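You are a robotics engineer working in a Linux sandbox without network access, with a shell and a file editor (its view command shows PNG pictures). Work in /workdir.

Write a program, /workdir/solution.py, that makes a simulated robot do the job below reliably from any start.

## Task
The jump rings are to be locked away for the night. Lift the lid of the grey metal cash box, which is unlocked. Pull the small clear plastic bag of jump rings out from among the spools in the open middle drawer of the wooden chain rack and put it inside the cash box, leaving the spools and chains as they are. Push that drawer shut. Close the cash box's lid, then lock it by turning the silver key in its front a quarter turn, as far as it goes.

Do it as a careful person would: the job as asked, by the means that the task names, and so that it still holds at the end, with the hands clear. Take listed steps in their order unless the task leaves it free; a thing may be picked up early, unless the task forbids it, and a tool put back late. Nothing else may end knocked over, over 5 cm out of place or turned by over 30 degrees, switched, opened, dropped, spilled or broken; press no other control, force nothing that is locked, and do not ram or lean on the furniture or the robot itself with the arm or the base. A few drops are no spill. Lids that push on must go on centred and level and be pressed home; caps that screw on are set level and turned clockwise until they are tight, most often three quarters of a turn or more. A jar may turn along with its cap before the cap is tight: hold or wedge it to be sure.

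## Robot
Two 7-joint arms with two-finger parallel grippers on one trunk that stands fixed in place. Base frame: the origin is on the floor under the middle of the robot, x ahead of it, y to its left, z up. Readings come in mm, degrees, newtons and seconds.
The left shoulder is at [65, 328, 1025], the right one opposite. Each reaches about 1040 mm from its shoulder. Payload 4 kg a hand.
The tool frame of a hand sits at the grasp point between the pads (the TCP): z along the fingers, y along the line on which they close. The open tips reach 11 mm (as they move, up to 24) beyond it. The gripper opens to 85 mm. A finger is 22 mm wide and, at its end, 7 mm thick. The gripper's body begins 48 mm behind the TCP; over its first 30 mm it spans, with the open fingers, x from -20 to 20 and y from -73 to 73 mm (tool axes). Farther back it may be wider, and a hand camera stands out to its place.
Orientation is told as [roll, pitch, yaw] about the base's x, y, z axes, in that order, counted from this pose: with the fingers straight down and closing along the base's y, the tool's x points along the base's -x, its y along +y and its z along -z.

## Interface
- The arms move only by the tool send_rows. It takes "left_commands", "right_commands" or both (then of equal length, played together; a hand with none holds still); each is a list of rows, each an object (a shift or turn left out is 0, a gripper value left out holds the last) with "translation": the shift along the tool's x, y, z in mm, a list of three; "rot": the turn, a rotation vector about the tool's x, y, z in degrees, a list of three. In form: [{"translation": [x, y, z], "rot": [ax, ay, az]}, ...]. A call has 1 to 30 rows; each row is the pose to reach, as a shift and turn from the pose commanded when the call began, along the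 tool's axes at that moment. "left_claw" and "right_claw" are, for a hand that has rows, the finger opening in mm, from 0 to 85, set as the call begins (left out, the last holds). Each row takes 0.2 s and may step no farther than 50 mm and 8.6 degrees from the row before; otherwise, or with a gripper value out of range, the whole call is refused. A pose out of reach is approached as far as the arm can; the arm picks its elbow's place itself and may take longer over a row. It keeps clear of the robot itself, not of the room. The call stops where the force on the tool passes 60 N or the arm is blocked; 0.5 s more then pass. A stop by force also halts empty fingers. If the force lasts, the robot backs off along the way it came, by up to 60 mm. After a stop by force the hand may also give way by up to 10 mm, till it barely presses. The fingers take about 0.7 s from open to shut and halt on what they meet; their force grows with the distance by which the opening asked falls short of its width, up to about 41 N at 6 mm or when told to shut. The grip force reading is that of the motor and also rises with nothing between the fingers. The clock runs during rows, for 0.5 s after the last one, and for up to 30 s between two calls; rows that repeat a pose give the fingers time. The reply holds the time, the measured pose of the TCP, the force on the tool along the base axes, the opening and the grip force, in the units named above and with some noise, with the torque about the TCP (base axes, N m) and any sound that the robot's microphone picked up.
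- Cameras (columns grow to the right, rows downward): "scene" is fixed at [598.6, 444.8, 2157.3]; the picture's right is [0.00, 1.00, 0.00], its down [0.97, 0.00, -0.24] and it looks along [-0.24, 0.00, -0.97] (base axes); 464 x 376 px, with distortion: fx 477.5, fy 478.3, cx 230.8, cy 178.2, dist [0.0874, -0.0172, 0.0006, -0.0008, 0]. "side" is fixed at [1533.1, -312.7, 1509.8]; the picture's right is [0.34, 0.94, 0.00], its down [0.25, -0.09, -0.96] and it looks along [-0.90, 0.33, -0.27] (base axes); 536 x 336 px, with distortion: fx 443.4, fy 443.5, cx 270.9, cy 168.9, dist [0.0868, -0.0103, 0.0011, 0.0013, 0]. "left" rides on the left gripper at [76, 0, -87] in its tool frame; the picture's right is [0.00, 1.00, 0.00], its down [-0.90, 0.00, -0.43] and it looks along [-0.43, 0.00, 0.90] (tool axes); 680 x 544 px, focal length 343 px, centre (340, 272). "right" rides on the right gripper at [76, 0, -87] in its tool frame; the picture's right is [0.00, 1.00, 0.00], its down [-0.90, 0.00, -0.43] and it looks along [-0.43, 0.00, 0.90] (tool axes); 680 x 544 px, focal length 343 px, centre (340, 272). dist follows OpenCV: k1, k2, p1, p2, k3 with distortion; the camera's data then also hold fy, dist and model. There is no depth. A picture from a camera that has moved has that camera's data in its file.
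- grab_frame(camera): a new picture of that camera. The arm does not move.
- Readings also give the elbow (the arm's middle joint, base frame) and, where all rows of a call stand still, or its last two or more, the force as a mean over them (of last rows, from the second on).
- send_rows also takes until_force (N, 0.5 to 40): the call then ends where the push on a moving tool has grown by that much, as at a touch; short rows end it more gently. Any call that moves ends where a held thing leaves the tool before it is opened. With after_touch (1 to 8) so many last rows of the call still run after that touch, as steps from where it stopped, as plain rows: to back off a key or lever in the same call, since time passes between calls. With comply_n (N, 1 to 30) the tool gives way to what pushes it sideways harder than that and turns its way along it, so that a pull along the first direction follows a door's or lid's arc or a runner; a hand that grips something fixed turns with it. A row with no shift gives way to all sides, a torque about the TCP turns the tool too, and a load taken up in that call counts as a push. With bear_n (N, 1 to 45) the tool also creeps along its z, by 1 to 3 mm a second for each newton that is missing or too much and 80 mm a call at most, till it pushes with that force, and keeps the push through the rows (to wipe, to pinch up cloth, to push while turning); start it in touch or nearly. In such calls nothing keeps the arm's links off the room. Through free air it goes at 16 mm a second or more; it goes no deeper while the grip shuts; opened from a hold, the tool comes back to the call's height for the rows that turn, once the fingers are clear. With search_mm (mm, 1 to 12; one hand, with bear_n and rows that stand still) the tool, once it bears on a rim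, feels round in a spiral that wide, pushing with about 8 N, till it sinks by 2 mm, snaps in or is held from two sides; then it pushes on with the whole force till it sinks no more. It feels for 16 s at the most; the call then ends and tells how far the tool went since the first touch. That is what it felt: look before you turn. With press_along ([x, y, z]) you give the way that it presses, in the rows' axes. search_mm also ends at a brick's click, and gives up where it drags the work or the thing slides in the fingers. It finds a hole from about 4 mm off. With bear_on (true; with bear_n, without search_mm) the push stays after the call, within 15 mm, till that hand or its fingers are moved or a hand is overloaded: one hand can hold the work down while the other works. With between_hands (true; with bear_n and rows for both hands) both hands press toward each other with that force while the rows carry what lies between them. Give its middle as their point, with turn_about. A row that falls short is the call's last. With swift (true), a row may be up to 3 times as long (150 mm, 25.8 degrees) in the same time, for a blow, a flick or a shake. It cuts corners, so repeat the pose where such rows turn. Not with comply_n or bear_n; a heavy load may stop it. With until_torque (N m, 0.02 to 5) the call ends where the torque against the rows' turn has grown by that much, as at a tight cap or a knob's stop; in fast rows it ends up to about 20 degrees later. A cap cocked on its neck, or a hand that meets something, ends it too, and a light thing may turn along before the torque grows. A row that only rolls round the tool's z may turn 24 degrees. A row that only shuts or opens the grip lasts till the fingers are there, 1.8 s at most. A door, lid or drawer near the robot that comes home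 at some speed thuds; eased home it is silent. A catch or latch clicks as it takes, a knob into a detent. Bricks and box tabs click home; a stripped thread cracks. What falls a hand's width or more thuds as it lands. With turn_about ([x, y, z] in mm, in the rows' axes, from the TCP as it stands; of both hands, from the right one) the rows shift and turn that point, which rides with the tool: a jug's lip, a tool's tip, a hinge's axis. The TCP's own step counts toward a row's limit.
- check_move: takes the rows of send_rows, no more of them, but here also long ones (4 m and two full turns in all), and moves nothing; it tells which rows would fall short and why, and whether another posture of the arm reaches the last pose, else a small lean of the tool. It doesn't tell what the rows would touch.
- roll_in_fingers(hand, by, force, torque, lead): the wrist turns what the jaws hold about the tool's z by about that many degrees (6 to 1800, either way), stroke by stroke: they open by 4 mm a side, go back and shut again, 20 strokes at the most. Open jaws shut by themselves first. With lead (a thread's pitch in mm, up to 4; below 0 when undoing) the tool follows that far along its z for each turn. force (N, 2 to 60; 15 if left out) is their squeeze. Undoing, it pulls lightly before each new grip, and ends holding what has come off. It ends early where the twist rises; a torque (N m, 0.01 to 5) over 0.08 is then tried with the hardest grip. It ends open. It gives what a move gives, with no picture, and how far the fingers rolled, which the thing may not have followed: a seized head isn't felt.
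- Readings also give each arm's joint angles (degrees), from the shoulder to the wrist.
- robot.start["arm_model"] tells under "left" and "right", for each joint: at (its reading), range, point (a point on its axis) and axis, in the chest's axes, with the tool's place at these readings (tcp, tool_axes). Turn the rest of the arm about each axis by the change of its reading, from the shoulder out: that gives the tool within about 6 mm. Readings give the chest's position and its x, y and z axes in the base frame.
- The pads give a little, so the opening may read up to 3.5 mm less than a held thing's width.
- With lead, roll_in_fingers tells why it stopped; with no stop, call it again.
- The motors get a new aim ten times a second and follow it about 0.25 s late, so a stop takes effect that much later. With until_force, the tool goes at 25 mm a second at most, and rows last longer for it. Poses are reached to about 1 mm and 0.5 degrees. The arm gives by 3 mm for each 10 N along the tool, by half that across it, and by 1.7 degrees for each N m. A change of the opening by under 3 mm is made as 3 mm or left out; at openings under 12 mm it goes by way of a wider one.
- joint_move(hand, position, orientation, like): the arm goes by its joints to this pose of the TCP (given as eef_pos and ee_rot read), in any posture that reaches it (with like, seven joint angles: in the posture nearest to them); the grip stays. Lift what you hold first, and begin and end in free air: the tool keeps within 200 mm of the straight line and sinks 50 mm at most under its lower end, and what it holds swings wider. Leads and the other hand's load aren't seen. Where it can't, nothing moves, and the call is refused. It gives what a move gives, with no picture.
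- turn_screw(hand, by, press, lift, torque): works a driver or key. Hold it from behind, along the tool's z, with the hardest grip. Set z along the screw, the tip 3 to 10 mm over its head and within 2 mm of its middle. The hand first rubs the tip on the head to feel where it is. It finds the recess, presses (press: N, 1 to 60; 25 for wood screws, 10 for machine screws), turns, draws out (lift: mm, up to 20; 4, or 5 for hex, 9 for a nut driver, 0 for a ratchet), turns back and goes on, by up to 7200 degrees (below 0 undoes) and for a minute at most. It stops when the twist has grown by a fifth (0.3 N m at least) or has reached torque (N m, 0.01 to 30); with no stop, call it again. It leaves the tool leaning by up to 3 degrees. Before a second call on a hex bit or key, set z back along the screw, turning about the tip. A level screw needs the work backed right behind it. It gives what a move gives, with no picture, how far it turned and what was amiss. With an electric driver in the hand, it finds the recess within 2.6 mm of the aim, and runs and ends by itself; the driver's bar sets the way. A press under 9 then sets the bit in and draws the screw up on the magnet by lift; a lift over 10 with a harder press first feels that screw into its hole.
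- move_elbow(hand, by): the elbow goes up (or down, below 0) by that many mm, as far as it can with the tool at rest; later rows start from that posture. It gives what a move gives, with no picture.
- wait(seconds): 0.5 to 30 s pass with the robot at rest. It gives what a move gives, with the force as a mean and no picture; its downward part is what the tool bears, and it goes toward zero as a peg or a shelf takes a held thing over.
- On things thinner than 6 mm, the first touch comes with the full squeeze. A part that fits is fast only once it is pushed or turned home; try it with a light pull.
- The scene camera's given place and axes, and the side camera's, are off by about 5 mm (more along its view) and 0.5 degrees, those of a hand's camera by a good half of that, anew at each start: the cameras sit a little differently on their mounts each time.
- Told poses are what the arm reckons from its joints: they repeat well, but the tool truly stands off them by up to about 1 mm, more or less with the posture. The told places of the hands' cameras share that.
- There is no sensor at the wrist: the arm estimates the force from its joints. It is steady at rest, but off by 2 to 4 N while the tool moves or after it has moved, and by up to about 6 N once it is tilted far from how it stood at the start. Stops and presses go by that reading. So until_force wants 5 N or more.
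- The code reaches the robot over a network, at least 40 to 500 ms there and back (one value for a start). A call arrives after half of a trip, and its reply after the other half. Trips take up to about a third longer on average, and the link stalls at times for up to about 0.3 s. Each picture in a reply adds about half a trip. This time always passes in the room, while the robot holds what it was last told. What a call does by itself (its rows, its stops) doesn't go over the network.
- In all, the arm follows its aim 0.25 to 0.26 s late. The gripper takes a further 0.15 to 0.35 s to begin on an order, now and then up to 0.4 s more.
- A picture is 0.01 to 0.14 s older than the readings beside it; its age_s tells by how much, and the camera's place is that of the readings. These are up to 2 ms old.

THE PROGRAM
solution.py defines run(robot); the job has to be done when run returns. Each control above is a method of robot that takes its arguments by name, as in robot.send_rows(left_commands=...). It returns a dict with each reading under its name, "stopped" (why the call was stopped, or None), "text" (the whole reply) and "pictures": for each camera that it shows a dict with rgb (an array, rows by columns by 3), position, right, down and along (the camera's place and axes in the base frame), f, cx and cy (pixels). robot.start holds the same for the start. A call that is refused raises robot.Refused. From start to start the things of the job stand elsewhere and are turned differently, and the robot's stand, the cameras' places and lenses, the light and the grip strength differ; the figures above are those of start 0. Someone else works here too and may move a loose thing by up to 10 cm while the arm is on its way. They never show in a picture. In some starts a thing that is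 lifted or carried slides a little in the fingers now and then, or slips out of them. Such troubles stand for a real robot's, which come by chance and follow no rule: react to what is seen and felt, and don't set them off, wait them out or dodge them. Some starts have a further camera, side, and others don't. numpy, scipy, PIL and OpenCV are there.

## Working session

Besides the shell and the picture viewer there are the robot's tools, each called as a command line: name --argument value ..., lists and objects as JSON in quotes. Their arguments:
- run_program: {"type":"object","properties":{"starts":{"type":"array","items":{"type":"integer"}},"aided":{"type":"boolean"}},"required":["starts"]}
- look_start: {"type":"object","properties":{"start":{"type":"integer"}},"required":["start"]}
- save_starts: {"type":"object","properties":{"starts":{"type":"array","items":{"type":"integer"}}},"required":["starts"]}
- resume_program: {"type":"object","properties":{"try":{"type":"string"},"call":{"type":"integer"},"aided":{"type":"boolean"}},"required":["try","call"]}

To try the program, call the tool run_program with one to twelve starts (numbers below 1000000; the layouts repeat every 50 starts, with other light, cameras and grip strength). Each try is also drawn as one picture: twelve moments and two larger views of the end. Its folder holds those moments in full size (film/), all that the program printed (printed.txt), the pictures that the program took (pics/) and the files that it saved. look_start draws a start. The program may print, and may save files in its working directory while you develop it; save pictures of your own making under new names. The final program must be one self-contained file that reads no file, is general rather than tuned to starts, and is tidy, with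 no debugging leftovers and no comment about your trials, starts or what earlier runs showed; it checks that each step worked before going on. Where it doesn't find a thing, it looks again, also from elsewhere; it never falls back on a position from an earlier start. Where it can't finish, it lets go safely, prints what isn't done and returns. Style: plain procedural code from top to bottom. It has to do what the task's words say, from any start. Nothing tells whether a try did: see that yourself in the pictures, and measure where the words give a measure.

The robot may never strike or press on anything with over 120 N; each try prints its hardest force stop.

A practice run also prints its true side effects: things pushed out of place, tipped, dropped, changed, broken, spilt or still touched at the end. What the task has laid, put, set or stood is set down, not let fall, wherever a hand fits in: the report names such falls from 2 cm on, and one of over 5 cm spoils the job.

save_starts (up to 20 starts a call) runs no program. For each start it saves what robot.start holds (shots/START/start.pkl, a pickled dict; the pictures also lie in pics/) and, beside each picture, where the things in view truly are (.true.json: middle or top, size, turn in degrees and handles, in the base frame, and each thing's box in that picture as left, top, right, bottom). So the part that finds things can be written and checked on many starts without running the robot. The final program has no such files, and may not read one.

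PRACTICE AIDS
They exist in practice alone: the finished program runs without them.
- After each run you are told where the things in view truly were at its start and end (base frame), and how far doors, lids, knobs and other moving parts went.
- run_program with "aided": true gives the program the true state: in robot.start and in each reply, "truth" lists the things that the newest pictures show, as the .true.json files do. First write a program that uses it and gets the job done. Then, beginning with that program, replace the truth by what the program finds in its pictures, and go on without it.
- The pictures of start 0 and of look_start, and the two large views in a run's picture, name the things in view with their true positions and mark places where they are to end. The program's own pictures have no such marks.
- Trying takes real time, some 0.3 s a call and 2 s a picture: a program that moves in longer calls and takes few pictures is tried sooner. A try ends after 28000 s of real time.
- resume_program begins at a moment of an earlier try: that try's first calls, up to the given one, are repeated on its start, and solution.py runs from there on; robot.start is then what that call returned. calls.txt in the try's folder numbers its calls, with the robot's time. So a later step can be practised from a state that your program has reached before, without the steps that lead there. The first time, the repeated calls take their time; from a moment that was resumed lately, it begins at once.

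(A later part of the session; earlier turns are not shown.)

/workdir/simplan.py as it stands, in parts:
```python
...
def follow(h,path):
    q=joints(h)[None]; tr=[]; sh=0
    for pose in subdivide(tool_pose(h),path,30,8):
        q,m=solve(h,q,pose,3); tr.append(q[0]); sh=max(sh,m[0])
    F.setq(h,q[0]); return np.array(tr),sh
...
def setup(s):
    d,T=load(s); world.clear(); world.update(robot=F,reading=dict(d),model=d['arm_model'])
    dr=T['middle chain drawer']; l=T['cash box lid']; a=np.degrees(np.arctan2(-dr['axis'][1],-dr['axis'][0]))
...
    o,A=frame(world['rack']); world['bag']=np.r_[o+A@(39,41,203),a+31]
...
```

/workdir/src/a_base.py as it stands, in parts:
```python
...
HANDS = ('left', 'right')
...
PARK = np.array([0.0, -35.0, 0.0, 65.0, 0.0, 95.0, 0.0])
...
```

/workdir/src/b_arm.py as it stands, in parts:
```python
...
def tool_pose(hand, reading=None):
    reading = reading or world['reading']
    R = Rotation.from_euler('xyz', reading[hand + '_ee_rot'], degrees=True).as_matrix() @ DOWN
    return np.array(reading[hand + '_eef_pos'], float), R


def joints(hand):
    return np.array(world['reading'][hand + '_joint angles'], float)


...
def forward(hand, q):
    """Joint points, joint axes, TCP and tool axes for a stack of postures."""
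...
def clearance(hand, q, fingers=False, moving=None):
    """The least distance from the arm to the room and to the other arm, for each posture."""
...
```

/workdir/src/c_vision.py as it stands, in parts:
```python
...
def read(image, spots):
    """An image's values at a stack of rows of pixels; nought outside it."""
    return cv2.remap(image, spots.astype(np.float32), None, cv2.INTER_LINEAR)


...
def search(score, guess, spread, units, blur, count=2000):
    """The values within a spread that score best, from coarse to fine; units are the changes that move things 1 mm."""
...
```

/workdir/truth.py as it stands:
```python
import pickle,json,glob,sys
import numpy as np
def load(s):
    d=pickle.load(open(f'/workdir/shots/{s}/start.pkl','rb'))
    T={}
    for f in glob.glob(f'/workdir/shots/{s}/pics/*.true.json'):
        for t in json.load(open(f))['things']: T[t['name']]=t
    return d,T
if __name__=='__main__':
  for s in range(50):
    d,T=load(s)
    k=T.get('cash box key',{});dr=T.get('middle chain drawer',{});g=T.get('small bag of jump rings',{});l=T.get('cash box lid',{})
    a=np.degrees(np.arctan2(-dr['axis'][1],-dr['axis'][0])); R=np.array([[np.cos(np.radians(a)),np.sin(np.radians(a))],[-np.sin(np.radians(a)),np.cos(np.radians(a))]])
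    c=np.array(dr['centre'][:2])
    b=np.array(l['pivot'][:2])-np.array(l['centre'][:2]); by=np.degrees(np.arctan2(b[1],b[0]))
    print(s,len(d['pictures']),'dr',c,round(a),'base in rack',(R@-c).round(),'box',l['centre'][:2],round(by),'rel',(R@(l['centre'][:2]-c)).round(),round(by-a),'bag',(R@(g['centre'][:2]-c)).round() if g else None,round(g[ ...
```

```bash
cd /workdir && cat runs/017_start246/log.txt | cut -c1-420; for s in 236 241; do grep -E "FIT stow|PLAN stow" runs/017_start$s/log.txt | cut -c1-170; echo; done; python - <<'E'
import pickle,glob,numpy as np
np.set_printoptions(precision=0,suppress=True,linewidth=200)
for i in range(50):
    f='/workdir/shots/%d/start.pkl'%i
    s=pickle.load(open(f,'rb'))
    print(i,np.array(s['left_eef_pos']),np.array(s['left_joint angles']),np.array(s['right_eef_pos']),np.array(s['right_joint angles']),np.array(s['chest position']))
E
```

```text
  1 s l t1 [ 111.4  655.3 1279.5] F [0.9 0.7 0.1] w 85.2 q [-81   7   0  55   0 118 -99] ['left hand out of reach, approached as far as the arm can: row 3 (row 3: joint 6 at its end (1 is at the shoulder); short by 14.0 mm and 0.0 degrees)']
  2 s l t2 [ 111.9  655.4 1279.4] F [1.  0.7 0. ] w 85.2 q [-81   7   0  55   0 118 -99] 
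  3 s l t3 [ 112.2  655.3 1280.5] F [ 0.1 -0.4  0.4] w 85.2 q [-81   7   0  55   0 118 -99] ['left hand out of reach, approached as far as the arm can: row 1 (row 1: joint 6 at its end (1 is at the shoulder); short by 16.0 mm and 0.0 degrees)']
  4 j l t10 [ 228.9  328.9 1464.7] F [-0.4  1.8 -3.6] w 85.2 q [ 66 -29 -16  64  54 117 -43] 
END cpu 1 {'box': array([435. , 362. , 940. ,  51.4,  -0. ,  90. ]), 'rack': array([ 79., 658., 940.,  45., 125.]), 'bag': array([  78.,  714., 1143.,   76.]), 'g': ([78.0, 714.0, 1111.0], 76.0, 3, [1080.0, 1143.0])}
PLAN stow_bag/take_bag/approach_bag/stand_by left (25, 52) [19. 38.  0. 42. -1. 49.  1.]
   FIT stow_bag/take_bag/approach_bag bag [ 955.3   95.7 1141.9   -8. ] q 0.44 err [-5.9 -3.9 -1.1  6. ]
PLAN stow_bag/take_bag/approach_bag/stand_by left (58, 18, 8, 8) [23. 39. 10. 49.  9. 27. -8.]
   FIT stow_bag/take_bag/approach_bag/refine_bag bag [ 955.3   94.9 1141.9   -9.7] q 0.48 err [-5.7 -4.6 -1.1  4.3]
PLAN stow_bag/take_bag/approach_bag/stand_by left (25, 62) [ 10.  37.  -2.  54. -15.  28.  18.]
   FIT stow_bag/take_bag/approach_bag bag [ 954.9   98.4 1141.9  -15.6] q 0.53 err [-7.  -1.4 -1.1 -1.6]
PLAN stow_bag/take_bag/approach_bag/stand_by left (58, 18, 8, 8) [14. 38. -0. 50. -3. 25. 12.]
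   FIT stow_bag/take_bag/approach_bag/refine_bag bag [ 945.4   98.1 1141.9  -13.9] q 0.88 err [-16.1  -3.9  -1.1   0.1]
   FIT stow_bag/take_bag/refine_bag bag [ 960.5   94.6 1141.9   -9.5] q 0.78 err [-0.7 -3.7 -1.1  4.5]
PLAN stow_bag/lay_bag left (0, 0, 42, 42, 0) [21. 40. 10. 39.  2. 34. -1.]
   FIT stow_bag/lay_bag/refine_box box [ 629.6 -217.8  937.3  -54.8  106.4   33.5] q 0.64 err [ -2.1  -2.7  -2.7  -0.4   1.4 -56.5]
PLAN stow_bag/inspect_box/stand_by left (0, 45) [ 36.  24.  -1.  65. -17.  48.  24.]
   FIT stow_bag/inspect_box box [ 630.2 -220.5  937.7  -54.5   -1.1   94.6] q 0.40 err [   0.4   -3.8   -2.3   -0.1 -106.1    4.6]
   FIT stow_bag/inspect_box box [ 630.7 -220.1  937.   -54.5  106.8   81.4] q 0.58 err [ 0.3 -3.1 -3.  -0.1  1.8 -8.6]

PLAN stow_bag/take_bag/approach_bag/stand_by left (25, 52) [19. 38.  0. 42. -1. 49.  2.]
   FIT stow_bag/take_bag/approach_bag bag [ 955.5  100.6 1141.9  -16.4] q 0.39 err [-6.9  1.  -1.1 -2.4]
PLAN stow_bag/take_bag/approach_bag/stand_by left (58, 18, 8, 8) [13. 38. -0. 50. -7. 25. 16.]
   FIT stow_bag/take_bag/approach_bag/refine_bag bag [ 952.5  100.1 1141.9   -9.8] q 0.85 err [-9.7 -0.3 -1.1  4.2]
   FIT stow_bag/take_bag/refine_bag bag [ 960.2   96.7 1141.9   -9.5] q 0.56 err [-1.4 -1.7 -1.1  4.5]
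PLAN stow_bag/take_bag/approach_bag/stand_by left (25, 52) [19. 38.  0. 42. -1. 49.  2.]
   FIT stow_bag/take_bag/approach_bag bag [ 952.9  101.1 1141.9  -17.2] q 0.33 err [-9.5  0.8 -1.1 -3.2]
PLAN stow_bag/take_bag/approach_bag/stand_by left (58, 18, 8, 8) [12. 38. -2. 51. -8. 25. 17.]
   FIT stow_bag/take_bag/approach_bag/refine_bag bag [ 945.9  101.2 1141.9  -14.6] q 0.83 err [-16.3  -0.8  -1.1  -0.6]
   FIT stow_bag/take_bag/refine_bag bag [ 959.4   97.4 1141.9   -9.8] q 0.84 err [-2.3 -1.2 -1.1  4.2]
PLAN stow_bag/lay_bag left (0, 0, 42, 42, 0) [20. 40.  9. 40.  1. 34. -0.]
   FIT stow_bag/lay_bag/refine_box box [ 608.1 -231.4  938.8  -53.1  106.7   56.9] q 0.65 err [ -2.2  -2.   -1.2   0.1   1.7 -33.1]
PLAN stow_bag/inspect_box/stand_by left (0, 45) [ 40.  23.  -0.  68. -12.  46.  17.]
   FIT stow_bag/inspect_box box [ 609.  -231.8  937.9  -53.4   -0.9   94.1] q 0.37 err [  -1.3   -1.5   -2.1   -0.2 -105.9    4.1]
   FIT stow_bag/inspect_box box [ 610.1 -231.2  937.   -53.3  106.9   78.6] q 0.53 err [ -1.1  -0.2  -3.   -0.1   1.9 -11.4]

0 [ 374.  336. 1130.] [112. -37.  64.  93.  34. 103. 135.] [ 374. -335. 1129.] [  80.   21.  111.   93.  -20.   95. -149.] [   0.    0. 1025.]
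1 [ 374.  335. 1129.] [ -62.   37. -112.   90.   35.  103.  135.] [ 374. -335. 1129.] [105. -28.  70.  93.  26.  97. 146.] [  -0.   -0. 1025.]
2 [ 374.  335. 1130.] [-108.  -20.  -78.   90.  -19.   94. -151.] [ 373. -334. 1130.] [ 81.  -8.  74.  93.   7.  89. 173.] [  -0.   -0. 1025.]
3 [ 374.  335. 1130.] [-109.  -20.  -78.   90.  -20.   94. -150.] [ 373. -335. 1129.] [ 81.  -7.  74.  93.   7.  89. 173.] [   0.   -0. 1025.]
4 [ 373.  335. 1129.] [-107.  -15.  -83.   90.  -15.   92. -156.] [ 373. -335. 1129.] [-108.  -18.  -80.   90.  -18.   93. -153.] [   0.    0. 1025.]
5 [ 374.  335. 1129.] [-109.  -21.  -77.   90.  -20.   95. -149.] [ 374. -336. 1130.] [-109.  -21.  -77.   90.  -21.   95. -149.] [  -0.    0. 1025.]
6 [ 374.  336. 1130.] [110. -35.  66.  93.  32. 101. 138.] [ 374. -335. 1130.] [-108.  -18.  -80.   90.  -18.   93. -152.] [   0.    0. 1025.]
7 [ 374.  336. 1129.] [113. -38.  63.  93.  34. 104. 133.] [ 374. -335. 1129.] [104. -28.  70.  93.  26.  96. 147.] [   0.    0. 1025.]
8 [ 373.  336. 1129.] [-74.  18. -96.  90.  18.  92. 159.] [ 374. -335. 1129.] [-108.  -18.  -80.   90.  -18.   93. -152.] [   0.    0. 1025.]
9 [ 374.  336. 1130.] [-108.  -20.  -78.   90.  -19.   94. -150.] [ 374. -335. 1129.] [ 81.  -7.  74.  93.   7.  89. 173.] [  -0.    0. 1025.]
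10 [ 373.  335. 1129.] [-108.  -19.  -79.   90.  -18.   94. -152.] [ 374. -335. 1130.] [ -70.   25. -102.   90.   25.   95.  150.] [   0.    0. 1025.]
11 [ 374.  335. 1130.] [-109.  -21.  -77.   90.  -20.   95. -149.] [ 374. -334. 1130.] [-109.  -21.  -77.   90.  -21.   95. -149.] [  -0.   -0. 1025.]
12 [ 374.  336. 1129.] [ -65.   33. -109.   90.   32.  100.  139.] [ 374. -335. 1129.] [-108.  -17.  -81.   90.  -17.   93. -154.] [  -0.    0. 1025.]
13 [ 374.  336. 1129.] [112. -37.  64.  93.  34. 103. 135.] [ 373. -335. 1129.] [-109.  -21.  -77.   90.  -21.   95. -149.] [  -0.   -0. 1025.]
14 [ 374.  335. 1129.] [110. -35.  66.  93.  32. 101. 138.] [ 374. -335. 1129.] [-108.  -18.  -80.   90.  -18.   93. -152.] [   0.   -0. 1025.]
15 [ 374.  335. 1130.] [104. -27.  70.  93.  26.  96. 148.] [ 374. -335. 1129.] [ 81.  -7.  74.  93.   7.  89. 173.] [   0.    0. 1025.]
16 [ 374.  336. 1130.] [-108.  -20.  -78.   90.  -19.   94. -151.] [ 374. -336. 1129.] [ 81.  -7.  74.  93.   7.  89. 173.] [  -0.   -0. 1025.]
17 [ 374.  335. 1129.] [-107.  -15.  -83.   90.  -15.   92. -156.] [ 374. -336. 1129.] [-108.  -18.  -80.   90.  -18.   93. -153.] [   0.   -0. 1025.]
18 [ 374.  335. 1129.] [108. -32.  67.  93.  30.  99. 141.] [ 373. -336. 1129.] [-108.  -19.  -79.   90.  -19.   94. -152.] [   0.   -0. 1025.]
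19 [ 374.  335. 1130.] [-109.  -21.  -77.   90.  -21.   95. -149.] [ 373. -336. 1129.] [ 81.  -7.  74.  93.   7.  89. 173.] [  -0.   -0. 1025.]
20 [ 374.  335. 1130.] [-110.  -22.  -77.   90.  -21.   95. -148.] [ 374. -336. 1130.] [-108.  -18.  -80.   90.  -18.   93. -153.] [   0.   -0. 1025.]
21 [ 374.  335. 1129.] [110. -35.  66.  93.  32. 101. 138.] [ 374. -335. 1130.] [-108.  -18.  -80.   90.  -18.   93. -152.] [   0.   -0. 1025.]
22 [ 374.  335. 1129.] [-108.  -20.  -78.   90.  -19.   94. -151.] [ 374. -336. 1130.] [ 81.  -7.  74.  93.   7.  89. 173.] [   0.   -0. 1025.]
23 [ 374.  334. 1130.] [-108.  -20.  -78.   90.  -19.   94. -150.] [ 374. -336. 1130.] [ 81.  -7.  74.  93.   7.  89. 173.] [   0.   -0. 1025.]
24 [ 373.  335. 1129.] [113. -38.  63.  93.  34. 104. 134.] [ 374. -336. 1129.] [105. -28.  70.  93.  26.  97. 146.] [  -0.   -0. 1025.]
25 [ 373.  336. 1129.] [-72.  22. -99.  90.  22.  94. 154.] [ 374. -335. 1129.] [-109.  -22.  -77.   90.  -21.   95. -148.] [  -0.    0. 1025.]
26 [ 374.  336. 1129.] [109. -33.  66.  93.  31. 100. 139.] [ 374. -336. 1129.] [104. -28.  70.  93.  26.  96. 147.] [   0.   -0. 1025.]
27 [ 374.  335. 1129.] [-109.  -21.  -77.   90.  -21.   95. -148.] [ 374. -336. 1129.] [104. -28.  70.  93.  26.  96. 147.] [  -0.   -0. 1025.]
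28 [ 374.  336. 1129.] [ -63.   37. -112.   90.   35.  103.  135.] [ 374. -335. 1129.] [105. -28.  70.  93.  26.  97. 146.] [  -0.    0. 1025.]
29 [ 374.  335. 1129.] [-108.  -20.  -78.   90.  -19.   94. -151.] [ 374. -335. 1129.] [ 81.  -7.  74.  93.   7.  89. 173.] [   0.   -0. 1025.]
30 [ 374.  336. 1129.] [-108.  -19.  -79.   90.  -18.   94. -152.] [ 374. -335. 1130.] [-108.  -18.  -80.   90.  -18.   93. -153.] [   0.   -0. 1025.]
31 [ 374.  335. 1130.] [-109.  -21.  -77.   90.  -20.   95. -149.] [ 374. -336. 1130.] [-109.  -21.  -77.   90.  -21.   95. -149.] [  -0.    0. 1025.]
32 [ 374.  336. 1129.] [108. -32.  67.  93.  30.  99. 141.] [ 374. -336. 1129.] [-108.  -19.  -79.   90.  -18.   94. -152.] [  -0.    0. 1025.]
33 [ 374.  335. 1129.] [-108.  -19.  -79.   90.  -19.   94. -151.] [ 373. -335. 1130.] [-108.  -18.  -80.   90.  -18.   93. -153.] [  -0.   -0. 1025.]
34 [ 374.  335. 1130.] [ -65.   33. -109.   90.   32.  100.  139.] [ 373. -335. 1129.] [-108.  -17.  -81.   90.  -17.   93. -154.] [   0.   -0. 1025.]
35 [ 374.  336. 1129.] [-107.  -17.  -81.   90.  -17.   93. -154.] [ 374. -335. 1129.] [-109.  -20.  -78.   90.  -20.   94. -150.] [   0.    0. 1025.]
36 [ 374.  335. 1129.] [ -65.   33. -109.   90.   32.  100.  139.] [ 374. -335. 1129.] [-108.  -17.  -81.   90.  -17.   93. -154.] [   0.    0. 1025.]
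37 [ 374.  335. 1130.] [-108.  -20.  -78.   90.  -19.   94. -150.] [ 374. -336. 1129.] [ 81.  -7.  74.  93.   7.  89. 173.] [  -0.    0. 1025.]
38 [ 374.  335. 1129.] [-109.  -21.  -77.   90.  -20.   95. -149.] [ 374. -336. 1130.] [-109.  -21.  -77.   90.  -21.   95. -149.] [   0.   -0. 1025.]
39 [ 374.  335. 1130.] [-110.  -22.  -76.   90.  -21.   95. -148.] [ 374. -335. 1130.] [-109.  -21.  -77.   90.  -21.   95. -149.] [   0.    0. 1025.]
40 [ 373.  335. 1129.] [-108.  -20.  -78.   90.  -19.   94. -150.] [ 374. -335. 1129.] [ 81.  -7.  74.  93.   7.  89. 173.] [  -0.    0. 1025.]
41 [ 374.  335. 1129.] [ -65.   33. -109.   90.   32.  100.  139.] [ 374. -336. 1130.] [-108.  -17.  -81.   90.  -17.   93. -154.] [  -0.    0. 1025.]
42 [ 374.  335. 1129.] [-108.  -18.  -80.   90.  -18.   93. -153.] [ 374. -335. 1129.] [-108.  -18.  -80.   90.  -18.   93. -152.] [   0.    0. 1025.]
43 [ 374.  335. 1129.] [113. -38.  63.  93.  34. 104. 134.] [ 374. -336. 1129.] [105. -28.  70.  93.  26.  97. 146.] [   0.    0. 1025.]
44 [ 374.  336. 1129.] [106. -30.  69.  93.  28.  98. 144.] [ 374. -336. 1129.] [-108.  -18.  -80.   90.  -18.   93. -153.] [  -0.   -0. 1025.]
45 [ 374.  336. 1130.] [-108.  -19.  -79.   90.  -18.   94. -152.] [ 374. -336. 1129.] [-108.  -18.  -80.   90.  -18.   93. -153.] [  -0.   -0. 1025.]
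46 [ 373.  336. 1129.] [-73.  22. -99.  90.  22.  93. 154.] [ 374. -335. 1129.] [  80.   21.  111.   93.  -20.   95. -149.] [   0.   -0. 1025.]
47 [ 373.  336. 1129.] [-109.  -21.  -78.   90.  -20.   94. -149.] [ 375. -336. 1129.] [105. -28.  70.  93.  27.  97. 146.] [  -0.    0. 1025.]
48 [ 373.  335. 1129.] [113. -38.  63.  93.  34. 104. 134.] [ 374. -336. 1129.] [105. -28.  70.  93.  26.  97. 146.] [  -0.   -0. 1025.]
49 [ 374.  336. 1130.] [-106.  -14.  -83.   90.  -14.   92. -157.] [ 374. -336. 1129.] [-108.  -19.  -79.   90.  -18.   94. -152.] [  -0.   -0. 1025.]
```

save_starts --starts '[246,296,346,396,250,300,350,400,450,446]'

```text
shots/246: start.pkl, pics/000_scene.true.json, pics/000_right.true.json, pics/000_left.true.json, pics/000_side.true.json
shots/296: start.pkl, pics/000_scene.true.json, pics/000_right.true.json, pics/000_left.true.json, pics/000_side.true.json
shots/346: start.pkl, pics/000_scene.true.json, pics/000_right.true.json, pics/000_left.true.json, pics/000_side.true.json
shots/396: start.pkl, pics/000_scene.true.json, pics/000_right.true.json, pics/000_left.true.json, pics/000_side.true.json
shots/250: start.pkl, pics/000_scene.true.json, pics/000_right.true.json, pics/000_left.true.json, pics/000_side.true.json
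shots/300: start.pkl, pics/000_scene.true.json, pics/000_right.true.json, pics/000_left.true.json, pics/000_side.true.json
shots/350: start.pkl, pics/000_scene.true.json, pics/000_right.true.json, pics/000_left.true.json, pics/000_side.true.json
shots/400: start.pkl, pics/000_scene.true.json, pics/000_right.true.json, pics/000_left.true.json, pics/000_side.true.json
shots/450: start.pkl, pics/000_scene.true.json, pics/000_right.true.json, pics/000_left.true.json, pics/000_side.true.json
shots/446: start.pkl, pics/000_scene.true.json, pics/000_right.true.json, pics/000_left.true.json, pics/000_side.true.json
```

View /workdir/runs/017_start246/film.png

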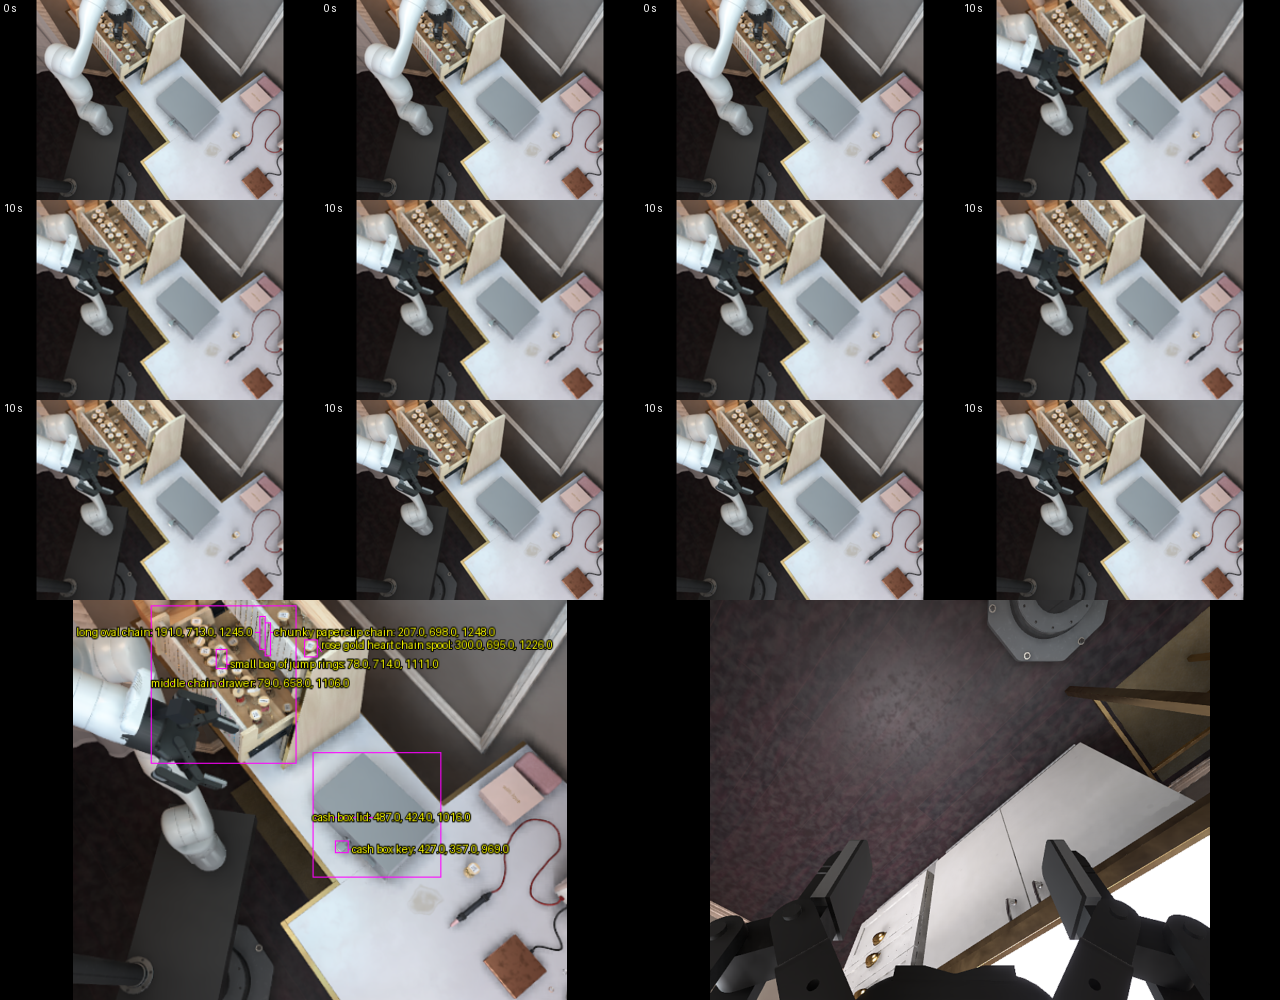

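```bash
cd /workdir && python - <<'E'
import pickle,glob,json,numpy as np
np.set_printoptions(precision=0,suppress=True,linewidth=200)
for i in [246, 296, 346, 396, 250, 300, 350, 400, 450, 446]:
    s=pickle.load(open('/workdir/shots/%d/start.pkl'%i,'rb'))
    print(i,np.array(s['left_eef_pos']),np.array(s['left_ee_rot']),np.array(s['left_joint angles']),np.array(s['right_eef_pos']),np.array(s['right_joint angles']))
for d in sorted(glob.glob('runs/01[1-7]_*')):
    try: a=[np.array(json.load(open(d+'/pics/000_%s.json'%h))['position']) for h in ('left','right')]
    except Exception as e: continue
    if abs(a[0][0]-298)>10 or abs(a[1][0]-298)>10 or abs(a[0][1]-335)>10: print(d,a)
E
```

```text
246 [ 163.  655. 1230.] [0. 0. 0.] [ -76.    6.   -4.   66.    0.  108. -108.] [ 374. -335. 1129.] [  80.   21.  111.   93.  -19.   95. -149.]
296 [ 164.  655. 1229.] [-0.  0. -0.] [ -66.    6.    7.   67.   -1.  108. -106.] [ 373. -335. 1129.] [117. -42.  60.  93.  37. 107. 128.]
346 [ 164.  656. 1229.] [0. 0. 0.] [ -66.    6.    8.   67.   -1.  108. -107.] [ 374. -335. 1129.] [117. -42.  60.  93.  37. 107. 128.]
396 [ 374.  335. 1129.] [0. 0. 0.] [-108.  -19.  -79.   90.  -19.   94. -152.] [ 373. -335. 1129.] [117. -42.  60.  93.  37. 107. 128.]
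250 [ 374.  336. 1129.] [ 0. -0.  0.] [-108.  -18.  -80.   90.  -18.   93. -152.] [ 374. -335. 1129.] [  80.   21.  111.   93.  -20.   95. -149.]
300 [ 164.  655. 1229.] [-0.  0.  0.] [ -66.    6.    7.   67.   -1.  108. -107.] [ 373. -335. 1129.] [117. -42.  60.  93.  37. 107. 128.]
350 [ 374.  336. 1129.] [ 0. -0.  0.] [103. -26.  71.  93.  25.  96. 149.] [ 373. -335. 1129.] [117. -42.  60.  93.  37. 107. 128.]
400 [ 373.  336. 1129.] [-0.  0.  0.] [112. -37.  64.  93.  34. 103. 135.] [ 373. -335. 1129.] [  80.   21.  111.   93.  -20.   95. -149.]
450 [ 373.  336. 1130.] [0. 0. 0.] [-109.  -20.  -78.   90.  -20.   94. -150.] [ 374. -336. 1130.] [  80.   21.  111.   93.  -19.   95. -149.]
446 [ 374.  336. 1129.] [ 0. -0.  0.] [-108.  -18.  -80.   90.  -18.   93. -152.] [ 374. -335. 1129.] [  80.   21.  111.   93.  -20.   95. -149.]
runs/017_start246 [array([  86.,  656., 1316.]), array([ 297., -336., 1216.])]
```

save_starts --starts '[301,302,303,304,305,306,307,308,309,310,311,312,313,314,315,316,317,318,319,320]'

```text
shots/301: start.pkl, pics/000_scene.true.json, pics/000_right.true.json, pics/000_left.true.json, pics/000_side.true.json
shots/302: start.pkl, pics/000_scene.true.json, pics/000_right.true.json, pics/000_left.true.json, pics/000_side.true.json
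shots/303: start.pkl, pics/000_scene.true.json, pics/000_right.true.json, pics/000_left.true.json, pics/000_side.true.json
shots/304: start.pkl, pics/000_scene.true.json, pics/000_right.true.json, pics/000_left.true.json, pics/000_side.true.json
shots/305: start.pkl, pics/000_scene.true.json, pics/000_right.true.json, pics/000_left.true.json, pics/000_side.true.json
shots/306: start.pkl, pics/000_scene.true.json, pics/000_right.true.json, pics/000_left.true.json, pics/000_side.true.json
shots/307: start.pkl, pics/000_scene.true.json, pics/000_right.true.json, pics/000_left.true.json, pics/000_side.true.json
shots/308: start.pkl, pics/000_scene.true.json, pics/000_right.true.json, pics/000_left.true.json, pics/000_side.true.json
shots/309: start.pkl, pics/000_scene.true.json, pics/000_right.true.json, pics/000_left.true.json, pics/000_side.true.json
shots/310: start.pkl, pics/000_scene.true.json, pics/000_right.true.json, pics/000_left.true.json, pics/000_side.true.json
shots/311: start.pkl, pics/000_scene.true.json, pics/000_right.true.json, pics/000_left.true.json, pics/000_side.true.json
shots/312: start.pkl, pics/000_scene.true.json, pics/000_right.true.json, pics/000_left.true.json, pics/000_side.true.json
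shots/313: start.pkl, pics/000_scene.true.json, pics/000_right.true.json, pics/000_left.true.json, pics/000_side.true.json
shots/314: start.pkl, pics/000_scene.true.json, pics/000_right.true.json, pics/000_left.true.json, pics/000_side.true.json
shots/315: start.pkl, pics/000_scene.true.json, pics/000_right.true.json, pics/000_left.true.json, pics/000_side.true.json
shots/316: start.pkl, pics/000_scene.true.json, pics/000_right.true.json, pics/000_left.true.json, pics/000_side.true.json
shots/317: start.pkl, pics/000_scene.true.json, pics/000_right.true.json, pics/000_left.true.json, pics/000_side.true.json
shots/318: start.pkl, pics/000_scene.true.json, pics/000_right.true.json, pics/000_left.true.json, pics/000_side.true.json
shots/319: start.pkl, pics/000_scene.true.json, pics/000_right.true.json, pics/000_left.true.json, pics/000_side.true.json
shots/320: start.pkl, pics/000_scene.true.json, pics/000_right.true.json, pics/000_left.true.json, pics/000_side.true.json
```

save_starts --starts '[321,322,323,324,325,326,327,328,329,330,331,332,333,334,335,336,337,338,339,340]'

```text
shots/321: start.pkl, pics/000_scene.true.json, pics/000_right.true.json, pics/000_left.true.json, pics/000_side.true.json
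shots/322: start.pkl, pics/000_scene.true.json, pics/000_right.true.json, pics/000_left.true.json, pics/000_side.true.json
shots/323: start.pkl, pics/000_scene.true.json, pics/000_right.true.json, pics/000_left.true.json, pics/000_side.true.json
shots/324: start.pkl, pics/000_scene.true.json, pics/000_right.true.json, pics/000_left.true.json, pics/000_side.true.json
shots/325: start.pkl, pics/000_scene.true.json, pics/000_right.true.json, pics/000_left.true.json, pics/000_side.true.json
shots/326: start.pkl, pics/000_scene.true.json, pics/000_right.true.json, pics/000_left.true.json, pics/000_side.true.json
shots/327: start.pkl, pics/000_scene.true.json, pics/000_right.true.json, pics/000_left.true.json, pics/000_side.true.json
shots/328: start.pkl, pics/000_scene.true.json, pics/000_right.true.json, pics/000_left.true.json, pics/000_side.true.json
shots/329: start.pkl, pics/000_scene.true.json, pics/000_right.true.json, pics/000_left.true.json, pics/000_side.true.json
shots/330: start.pkl, pics/000_scene.true.json, pics/000_right.true.json, pics/000_left.true.json, pics/000_side.true.json
shots/331: start.pkl, pics/000_scene.true.json, pics/000_right.true.json, pics/000_left.true.json, pics/000_side.true.json
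shots/332: start.pkl, pics/000_scene.true.json, pics/000_right.true.json, pics/000_left.true.json, pics/000_side.true.json
shots/333: start.pkl, pics/000_scene.true.json, pics/000_right.true.json, pics/000_left.true.json, pics/000_side.true.json
shots/334: start.pkl, pics/000_scene.true.json, pics/000_right.true.json, pics/000_left.true.json, pics/000_side.true.json
shots/335: start.pkl, pics/000_scene.true.json, pics/000_right.true.json, pics/000_left.true.json, pics/000_side.true.json
shots/336: start.pkl, pics/000_scene.true.json, pics/000_right.true.json, pics/000_left.true.json, pics/000_side.true.json
shots/337: start.pkl, pics/000_scene.true.json, pics/000_right.true.json, pics/000_left.true.json, pics/000_side.true.json
shots/338: start.pkl, pics/000_scene.true.json, pics/000_right.true.json, pics/000_left.true.json, pics/000_side.true.json
shots/339: start.pkl, pics/000_scene.true.json, pics/000_right.true.json, pics/000_left.true.json, pics/000_side.true.json
shots/340: start.pkl, pics/000_scene.true.json, pics/000_right.true.json, pics/000_left.true.json, pics/000_side.true.json
```

save_starts --starts '[341,342,343,344,345,347,348,349,357,369,407,419,457,469,496,500,546,550,596,600]'

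```text
shots/341: start.pkl, pics/000_scene.true.json, pics/000_right.true.json, pics/000_left.true.json, pics/000_side.true.json
shots/342: start.pkl, pics/000_scene.true.json, pics/000_right.true.json, pics/000_left.true.json, pics/000_side.true.json
shots/343: start.pkl, pics/000_scene.true.json, pics/000_right.true.json, pics/000_left.true.json, pics/000_side.true.json
shots/344: start.pkl, pics/000_scene.true.json, pics/000_right.true.json, pics/000_left.true.json, pics/000_side.true.json
shots/345: start.pkl, pics/000_scene.true.json, pics/000_right.true.json, pics/000_left.true.json, pics/000_side.true.json
shots/347: start.pkl, pics/000_scene.true.json, pics/000_right.true.json, pics/000_left.true.json, pics/000_side.true.json
shots/348: start.pkl, pics/000_scene.true.json, pics/000_right.true.json, pics/000_left.true.json, pics/000_side.true.json
shots/349: start.pkl, pics/000_scene.true.json, pics/000_right.true.json, pics/000_left.true.json, pics/000_side.true.json
shots/357: start.pkl, pics/000_scene.true.json, pics/000_right.true.json, pics/000_left.true.json, pics/000_side.true.json
shots/369: start.pkl, pics/000_scene.true.json, pics/000_right.true.json, pics/000_left.true.json, pics/000_side.true.json
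shots/407: start.pkl, pics/000_scene.true.json, pics/000_right.true.json, pics/000_left.true.json, pics/000_side.true.json
shots/419: start.pkl, pics/000_scene.true.json, pics/000_right.true.json, pics/000_left.true.json, pics/000_side.true.json
shots/457: start.pkl, pics/000_scene.true.json, pics/000_right.true.json, pics/000_left.true.json, pics/000_side.true.json
shots/469: start.pkl, pics/000_scene.true.json, pics/000_right.true.json, pics/000_left.true.json, pics/000_side.true.json
shots/496: start.pkl, pics/000_scene.true.json, pics/000_right.true.json, pics/000_left.true.json, pics/000_side.true.json
shots/500: start.pkl, pics/000_scene.true.json, pics/000_right.true.json, pics/000_left.true.json, pics/000_side.true.json
shots/546: start.pkl, pics/000_scene.true.json, pics/000_right.true.json, pics/000_left.true.json, pics/000_side.true.json
shots/550: start.pkl, pics/000_scene.true.json, pics/000_right.true.json, pics/000_left.true.json, pics/000_side.true.json
shots/596: start.pkl, pics/000_scene.true.json, pics/000_right.true.json, pics/000_left.true.json, pics/000_side.true.json
shots/600: start.pkl, pics/000_scene.true.json, pics/000_right.true.json, pics/000_left.true.json, pics/000_side.true.json
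```

```bash
cd /workdir && python - <<'E'
import pickle,glob,json,numpy as np
np.set_printoptions(precision=0,suppress=True,linewidth=200)
n=0
for d in sorted(glob.glob('shots/*')):
    s=pickle.load(open(d+'/start.pkl','rb')); n+=1
    if np.abs(np.array(s['left_eef_pos'])-(374,335,1129)).max()>5 or np.abs(np.array(s['right_eef_pos'])-(374,-335,1129)).max()>5 or np.abs(np.array(s['chest position'])-(0,0,1025)).max()>3:
        print(d,np.array(s['left_eef_pos']),np.array(s['left_ee_rot']),np.array(s['left_joint angles']),np.array(s['right_eef_pos']),np.array(s['right_joint angles']))
print(n)
E
cat simplan.py | head -30
```

```text
shots/246 [ 163.  655. 1230.] [0. 0. 0.] [ -76.    6.   -4.   66.    0.  108. -108.] [ 374. -335. 1129.] [  80.   21.  111.   93.  -19.   95. -149.]
shots/296 [ 164.  655. 1229.] [-0.  0. -0.] [ -66.    6.    7.   67.   -1.  108. -106.] [ 373. -335. 1129.] [117. -42.  60.  93.  37. 107. 128.]
shots/300 [ 164.  655. 1229.] [-0.  0.  0.] [ -66.    6.    7.   67.   -1.  108. -107.] [ 373. -335. 1129.] [117. -42.  60.  93.  37. 107. 128.]
shots/346 [ 164.  656. 1229.] [0. 0. 0.] [ -66.    6.    8.   67.   -1.  108. -107.] [ 374. -335. 1129.] [117. -42.  60.  93.  37. 107. 128.]
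shots/496 [ 164.  656. 1230.] [ 0.  0. -0.] [ -66.    6.    7.   67.   -1.  108. -106.] [ 374. -335. 1129.] [117. -42.  60.  93.  37. 107. 128.]
120
import sys,time,pickle
exec(''.join(open('src/'+f).read() for f in ('a_base.py','b_arm.py','d_paths.py')))
from truth import load
np.set_printoptions(precision=0,suppress=True,linewidth=220)
class Fake:
    class Refused(Exception): pass
    def setq(s,h,q):
        r=world['reading']; _,_,p,R=forward(h,q[None]); r[h+'_joint angles']=q; r[h+'_eef_pos']=p[0]; r[h+'_ee_rot']=Rotation.from_matrix(R[0]@DOWN).as_euler('xyz',degrees=True); r['stopped']=None; return r
    def joint_move(s,hand,position,orientation,like):
        line=np.linspace(joints(hand),np.array(like),20); s.room=min(s.room,clearance(hand,line,True).min()); s.n+=1
        return s.setq(hand,np.array(like))
F=Fake()
def follow(h,path):
    q=joints(h)[None]; tr=[]; sh=0
    for pose in subdivide(tool_pose(h),path,30,8):
        q,m=solve(h,q,pose,3); tr.append(q[0]); sh=max(sh,m[0])
    F.setq(h,q[0]); return np.array(tr),sh
def do(name,f,opts,hands=HANDS,moving=None):
    t=time.process_time()
    try: h,o,q=plan(f,opts,hands,moving)
    except GiveUp: print('   ',name,'FAIL'); return None,None
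    c=rate(h,f(*o),moving)[1]
    oth=HANDS[h=='left']; F.room=999; F.n=0
    world['busy']=h; travel(oth,PARK); travel(h,q); tr,sh=follow(h,f(*o))
    room=clearance(h,tr,moving=moving).min()
    if VERB or c>45 or F.room<20 or room<12: print('   %-6s %-5s %-28s cost %3.0f trav %3.0f (%d) room %3.0f short %.1f'%(name,h,o,c,F.room,F.n,room,sh),tr.min(0),tr.max(0),'%.1fs'%(time.process_time()-t))
    return h,o
def setup(s):
    d,T=load(s); world.clear(); world.update(robot=F,reading=dict(d),model=d['arm_model'])
    dr=T['middle chain drawer']; l=T['cash box lid']; a=np.degrees(np.arctan2(-dr['axis'][1],-dr['axis'][0]))
```

```bash
cd /workdir && sed -n 30,40p simplan.py; cat > simunfold.py <<'E'
import sys
src=open('simplan.py').read(); exec(src[:src.index('def setup')]); 
import re; exec(re.search(r'^def setup.*?(?=^\S)',src,re.S|re.M)[0].replace('def setup','def setup'))
import os
def shoulder(h): return forward(h,PARK[None])[0][0,1]
def old(h):
    p,R=tool_pose(h); return [(p+(-80,0,80),R)]
def new(h,back,up,tilt):
    p,R=tool_pose(h); out=(p-shoulder(h))*(1,1,0); out/=np.linalg.norm(out)
    return [(p-back*out+(0,0,up),Rotation.from_rotvec(np.cross(out,(0,0,1))*tilt,degrees=True).as_matrix()@R)]
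for name,f in [('old',old),('80 80 0',lambda h:new(h,80,80,0)),('80 80 20',lambda h:new(h,80,80,20)),('60 100 25',lambda h:new(h,60,100,25)),('40 100 30',lambda h:new(h,40,100,30))]:
    rows=[]
    for s in sorted(int(x) for x in os.listdir('shots')):
        setup(s)
        for h in HANDS:
            tr,sh=follow(h,f(h)); line=np.linspace(joints(h),PARK,30)
            c0=clearance(h,tr,True); c=clearance(h,line,True)
            rows.append((min(c0.min(),c.min()),s,h,c0.min(),c.min(),sh))
    rows.sort(); print(name,[(s,h[0],round(a),round(b),round(sh)) for _,s,h,a,b,sh in rows[:9]],'max short %.0f'%max(r[5] for r in rows),[(s,round(a),round(b),round(sh)) for _,s,h,a,b,sh in rows if s in(246,296,300) and h=='left'])
E
python simunfold.py
```

```text
    dr=T['middle chain drawer']; l=T['cash box lid']; a=np.degrees(np.arctan2(-dr['axis'][1],-dr['axis'][0]))
    world['rack']=np.array([*dr['centre'][:2],TABLE,a,125.]); by=np.degrees(np.arctan2(-l['axis'][0],l['axis'][1]))
    world['box']=np.array([*(np.array(l['pivot'])-turn('z',by)@HINGE)[:2],TABLE,by,0.,90])
    o,A=frame(world['rack']); world['bag']=np.r_[o+A@(39,41,203),a+31]
if __name__=='__main__':
  VERB=sys.argv[1]=='v'
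  for s in map(int,sys.argv[2:]) if sys.argv[2:] else range(50):
    setup(s); print(s,world['rack'],world['box'])
    for h in HANDS:
        follow(h,[(tool_pose(h)[0]+(-70,0,70),tool_pose(h)[1])]); F.room=999; F.n=0
        joint_leg(h,joints(h),PARK,0)
old [(496, 'l', -6, 0, 63), (346, 'l', -6, 0, 63), (296, 'l', -5, 0, 63), (246, 'l', -5, -1, 63), (419, 'l', 39, 35, 0), (28, 'l', 39, 35, 0), (14, 'l', 38, 36, 0), (27, 'l', 39, 60, 0), (357, 'l', 39, 61, 0)] max short 63 [(296, -5, 0, 63), (246, -5, -1, 63), (300, 45, 44, 63)]
80 80 0 [(496, 'l', -2, 22, 52), (346, 'l', -2, 22, 52), (296, 'l', -2, 22, 52), (246, 'l', -2, 22, 52), (419, 'l', 39, 35, 0), (28, 'l', 39, 35, 0), (14, 'l', 38, 36, 0), (27, 'l', 39, 60, 0), (357, 'l', 39, 61, 0)] max short 52 [(296, -2, 22, 52), (246, -2, 22, 52), (300, 48, 72, 52)]
80 80 20 [(496, 'l', 2, 55, 0), (346, 'l', 2, 55, 0), (296, 'l', 3, 55, 0), (246, 'l', 3, 55, 0), (14, 'l', 4, 4, 0), (400, 'r', 9, 9, 0), (600, 'r', 9, 9, 0), (246, 'r', 9, 9, 0), (250, 'r', 10, 10, 0)] max short 3 [(296, 3, 55, 0), (246, 3, 55, 0), (300, 50, 105, 0)]
60 100 25 [(496, 'l', -1, 48, 0), (346, 'l', -1, 48, 0), (296, 'l', -1, 48, 0), (246, 'l', 0, 48, 0), (419, 'l', 35, 6, 0), (14, 'l', 7, 7, 0), (28, 'l', 35, 8, 0), (400, 'r', 11, 11, 0), (600, 'r', 11, 11, 0)] max short 4 [(296, -1, 48, 0), (246, 0, 48, 0), (300, 49, 96, 0)]
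40 100 30 [(496, 'l', -4, 35, 0), (346, 'l', -4, 35, 0), (296, 'l', -4, 35, 0), (246, 'l', -4, 35, 0), (419, 'l', 30, -3, 0), (28, 'l', 30, 0, 0), (14, 'l', 1, 1, 0), (400, 'r', 7, 7, 0), (600, 'r', 7, 7, 0)] max short 5 [(296, -4, 35, 0), (246, -4, 35, 0), (300, 46, 82, 0)]
```

```bash
cd /workdir && sed -i "s/^for name,f in .*/for name,f in [(str(a),(lambda h,a=a:new(h,*a))) for a in [(80,80,8),(80,80,12),(100,70,12),(100,60,15),(90,50,10)]]:/" simunfold.py && python simunfold.py
```

```text
(80, 80, 8) [(496, 'l', -1, 50, 0), (346, 'l', 0, 50, 0), (296, 'l', 0, 51, 0), (246, 'l', 0, 50, 0), (419, 'l', 39, 23, 0), (14, 'l', 27, 26, 0), (28, 'l', 39, 26, 0), (400, 'r', 36, 36, 0), (246, 'r', 36, 36, 0)] max short 2 [(296, 0, 51, 0), (246, 0, 50, 0), (300, 50, 100, 0)]
(80, 80, 12) [(496, 'l', 0, 52, 0), (346, 'l', 0, 52, 0), (296, 'l', 1, 52, 0), (246, 'l', 1, 51, 0), (419, 'l', 39, 18, 0), (14, 'l', 19, 19, 0), (28, 'l', 39, 22, 0), (400, 'r', 26, 26, 0), (246, 'r', 27, 27, 0)] max short 2 [(296, 1, 52, 0), (246, 1, 51, 0), (300, 50, 102, 0)]
(100, 70, 12) [(496, 'l', 0, 65, 0), (346, 'l', 0, 65, 0), (296, 'l', 0, 65, 0), (246, 'l', 1, 64, 0), (14, 'l', 10, 10, 0), (400, 'r', 15, 15, 0), (600, 'r', 15, 15, 0), (246, 'r', 15, 15, 0), (250, 'r', 15, 15, 0)] max short 2 [(296, 0, 65, 0), (246, 1, 64, 0), (300, 44, 108, 0)]
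(100, 60, 15) [(14, 'l', 2, 2, 0), (496, 'l', 5, 64, 0), (346, 'l', 6, 64, 0), (296, 'l', 6, 65, 0), (246, 'l', 6, 64, 0), (400, 'r', 8, 8, 0), (600, 'r', 8, 8, 0), (246, 'r', 8, 8, 0), (250, 'r', 8, 8, 0)] max short 3 [(296, 6, 65, 0), (246, 6, 64, 0), (300, 45, 98, 0)]
(90, 50, 10) [(496, 'l', 2, 54, 0), (346, 'l', 2, 54, 0), (296, 'l', 3, 54, 0), (246, 'l', 3, 53, 0), (14, 'l', 10, 10, 0), (419, 'l', 39, 18, 0), (400, 'r', 19, 19, 0), (600, 'r', 19, 19, 0), (246, 'r', 19, 19, 0)] max short 2 [(296, 3, 54, 0), (246, 3, 53, 0), (300, 42, 86, 0)]
```

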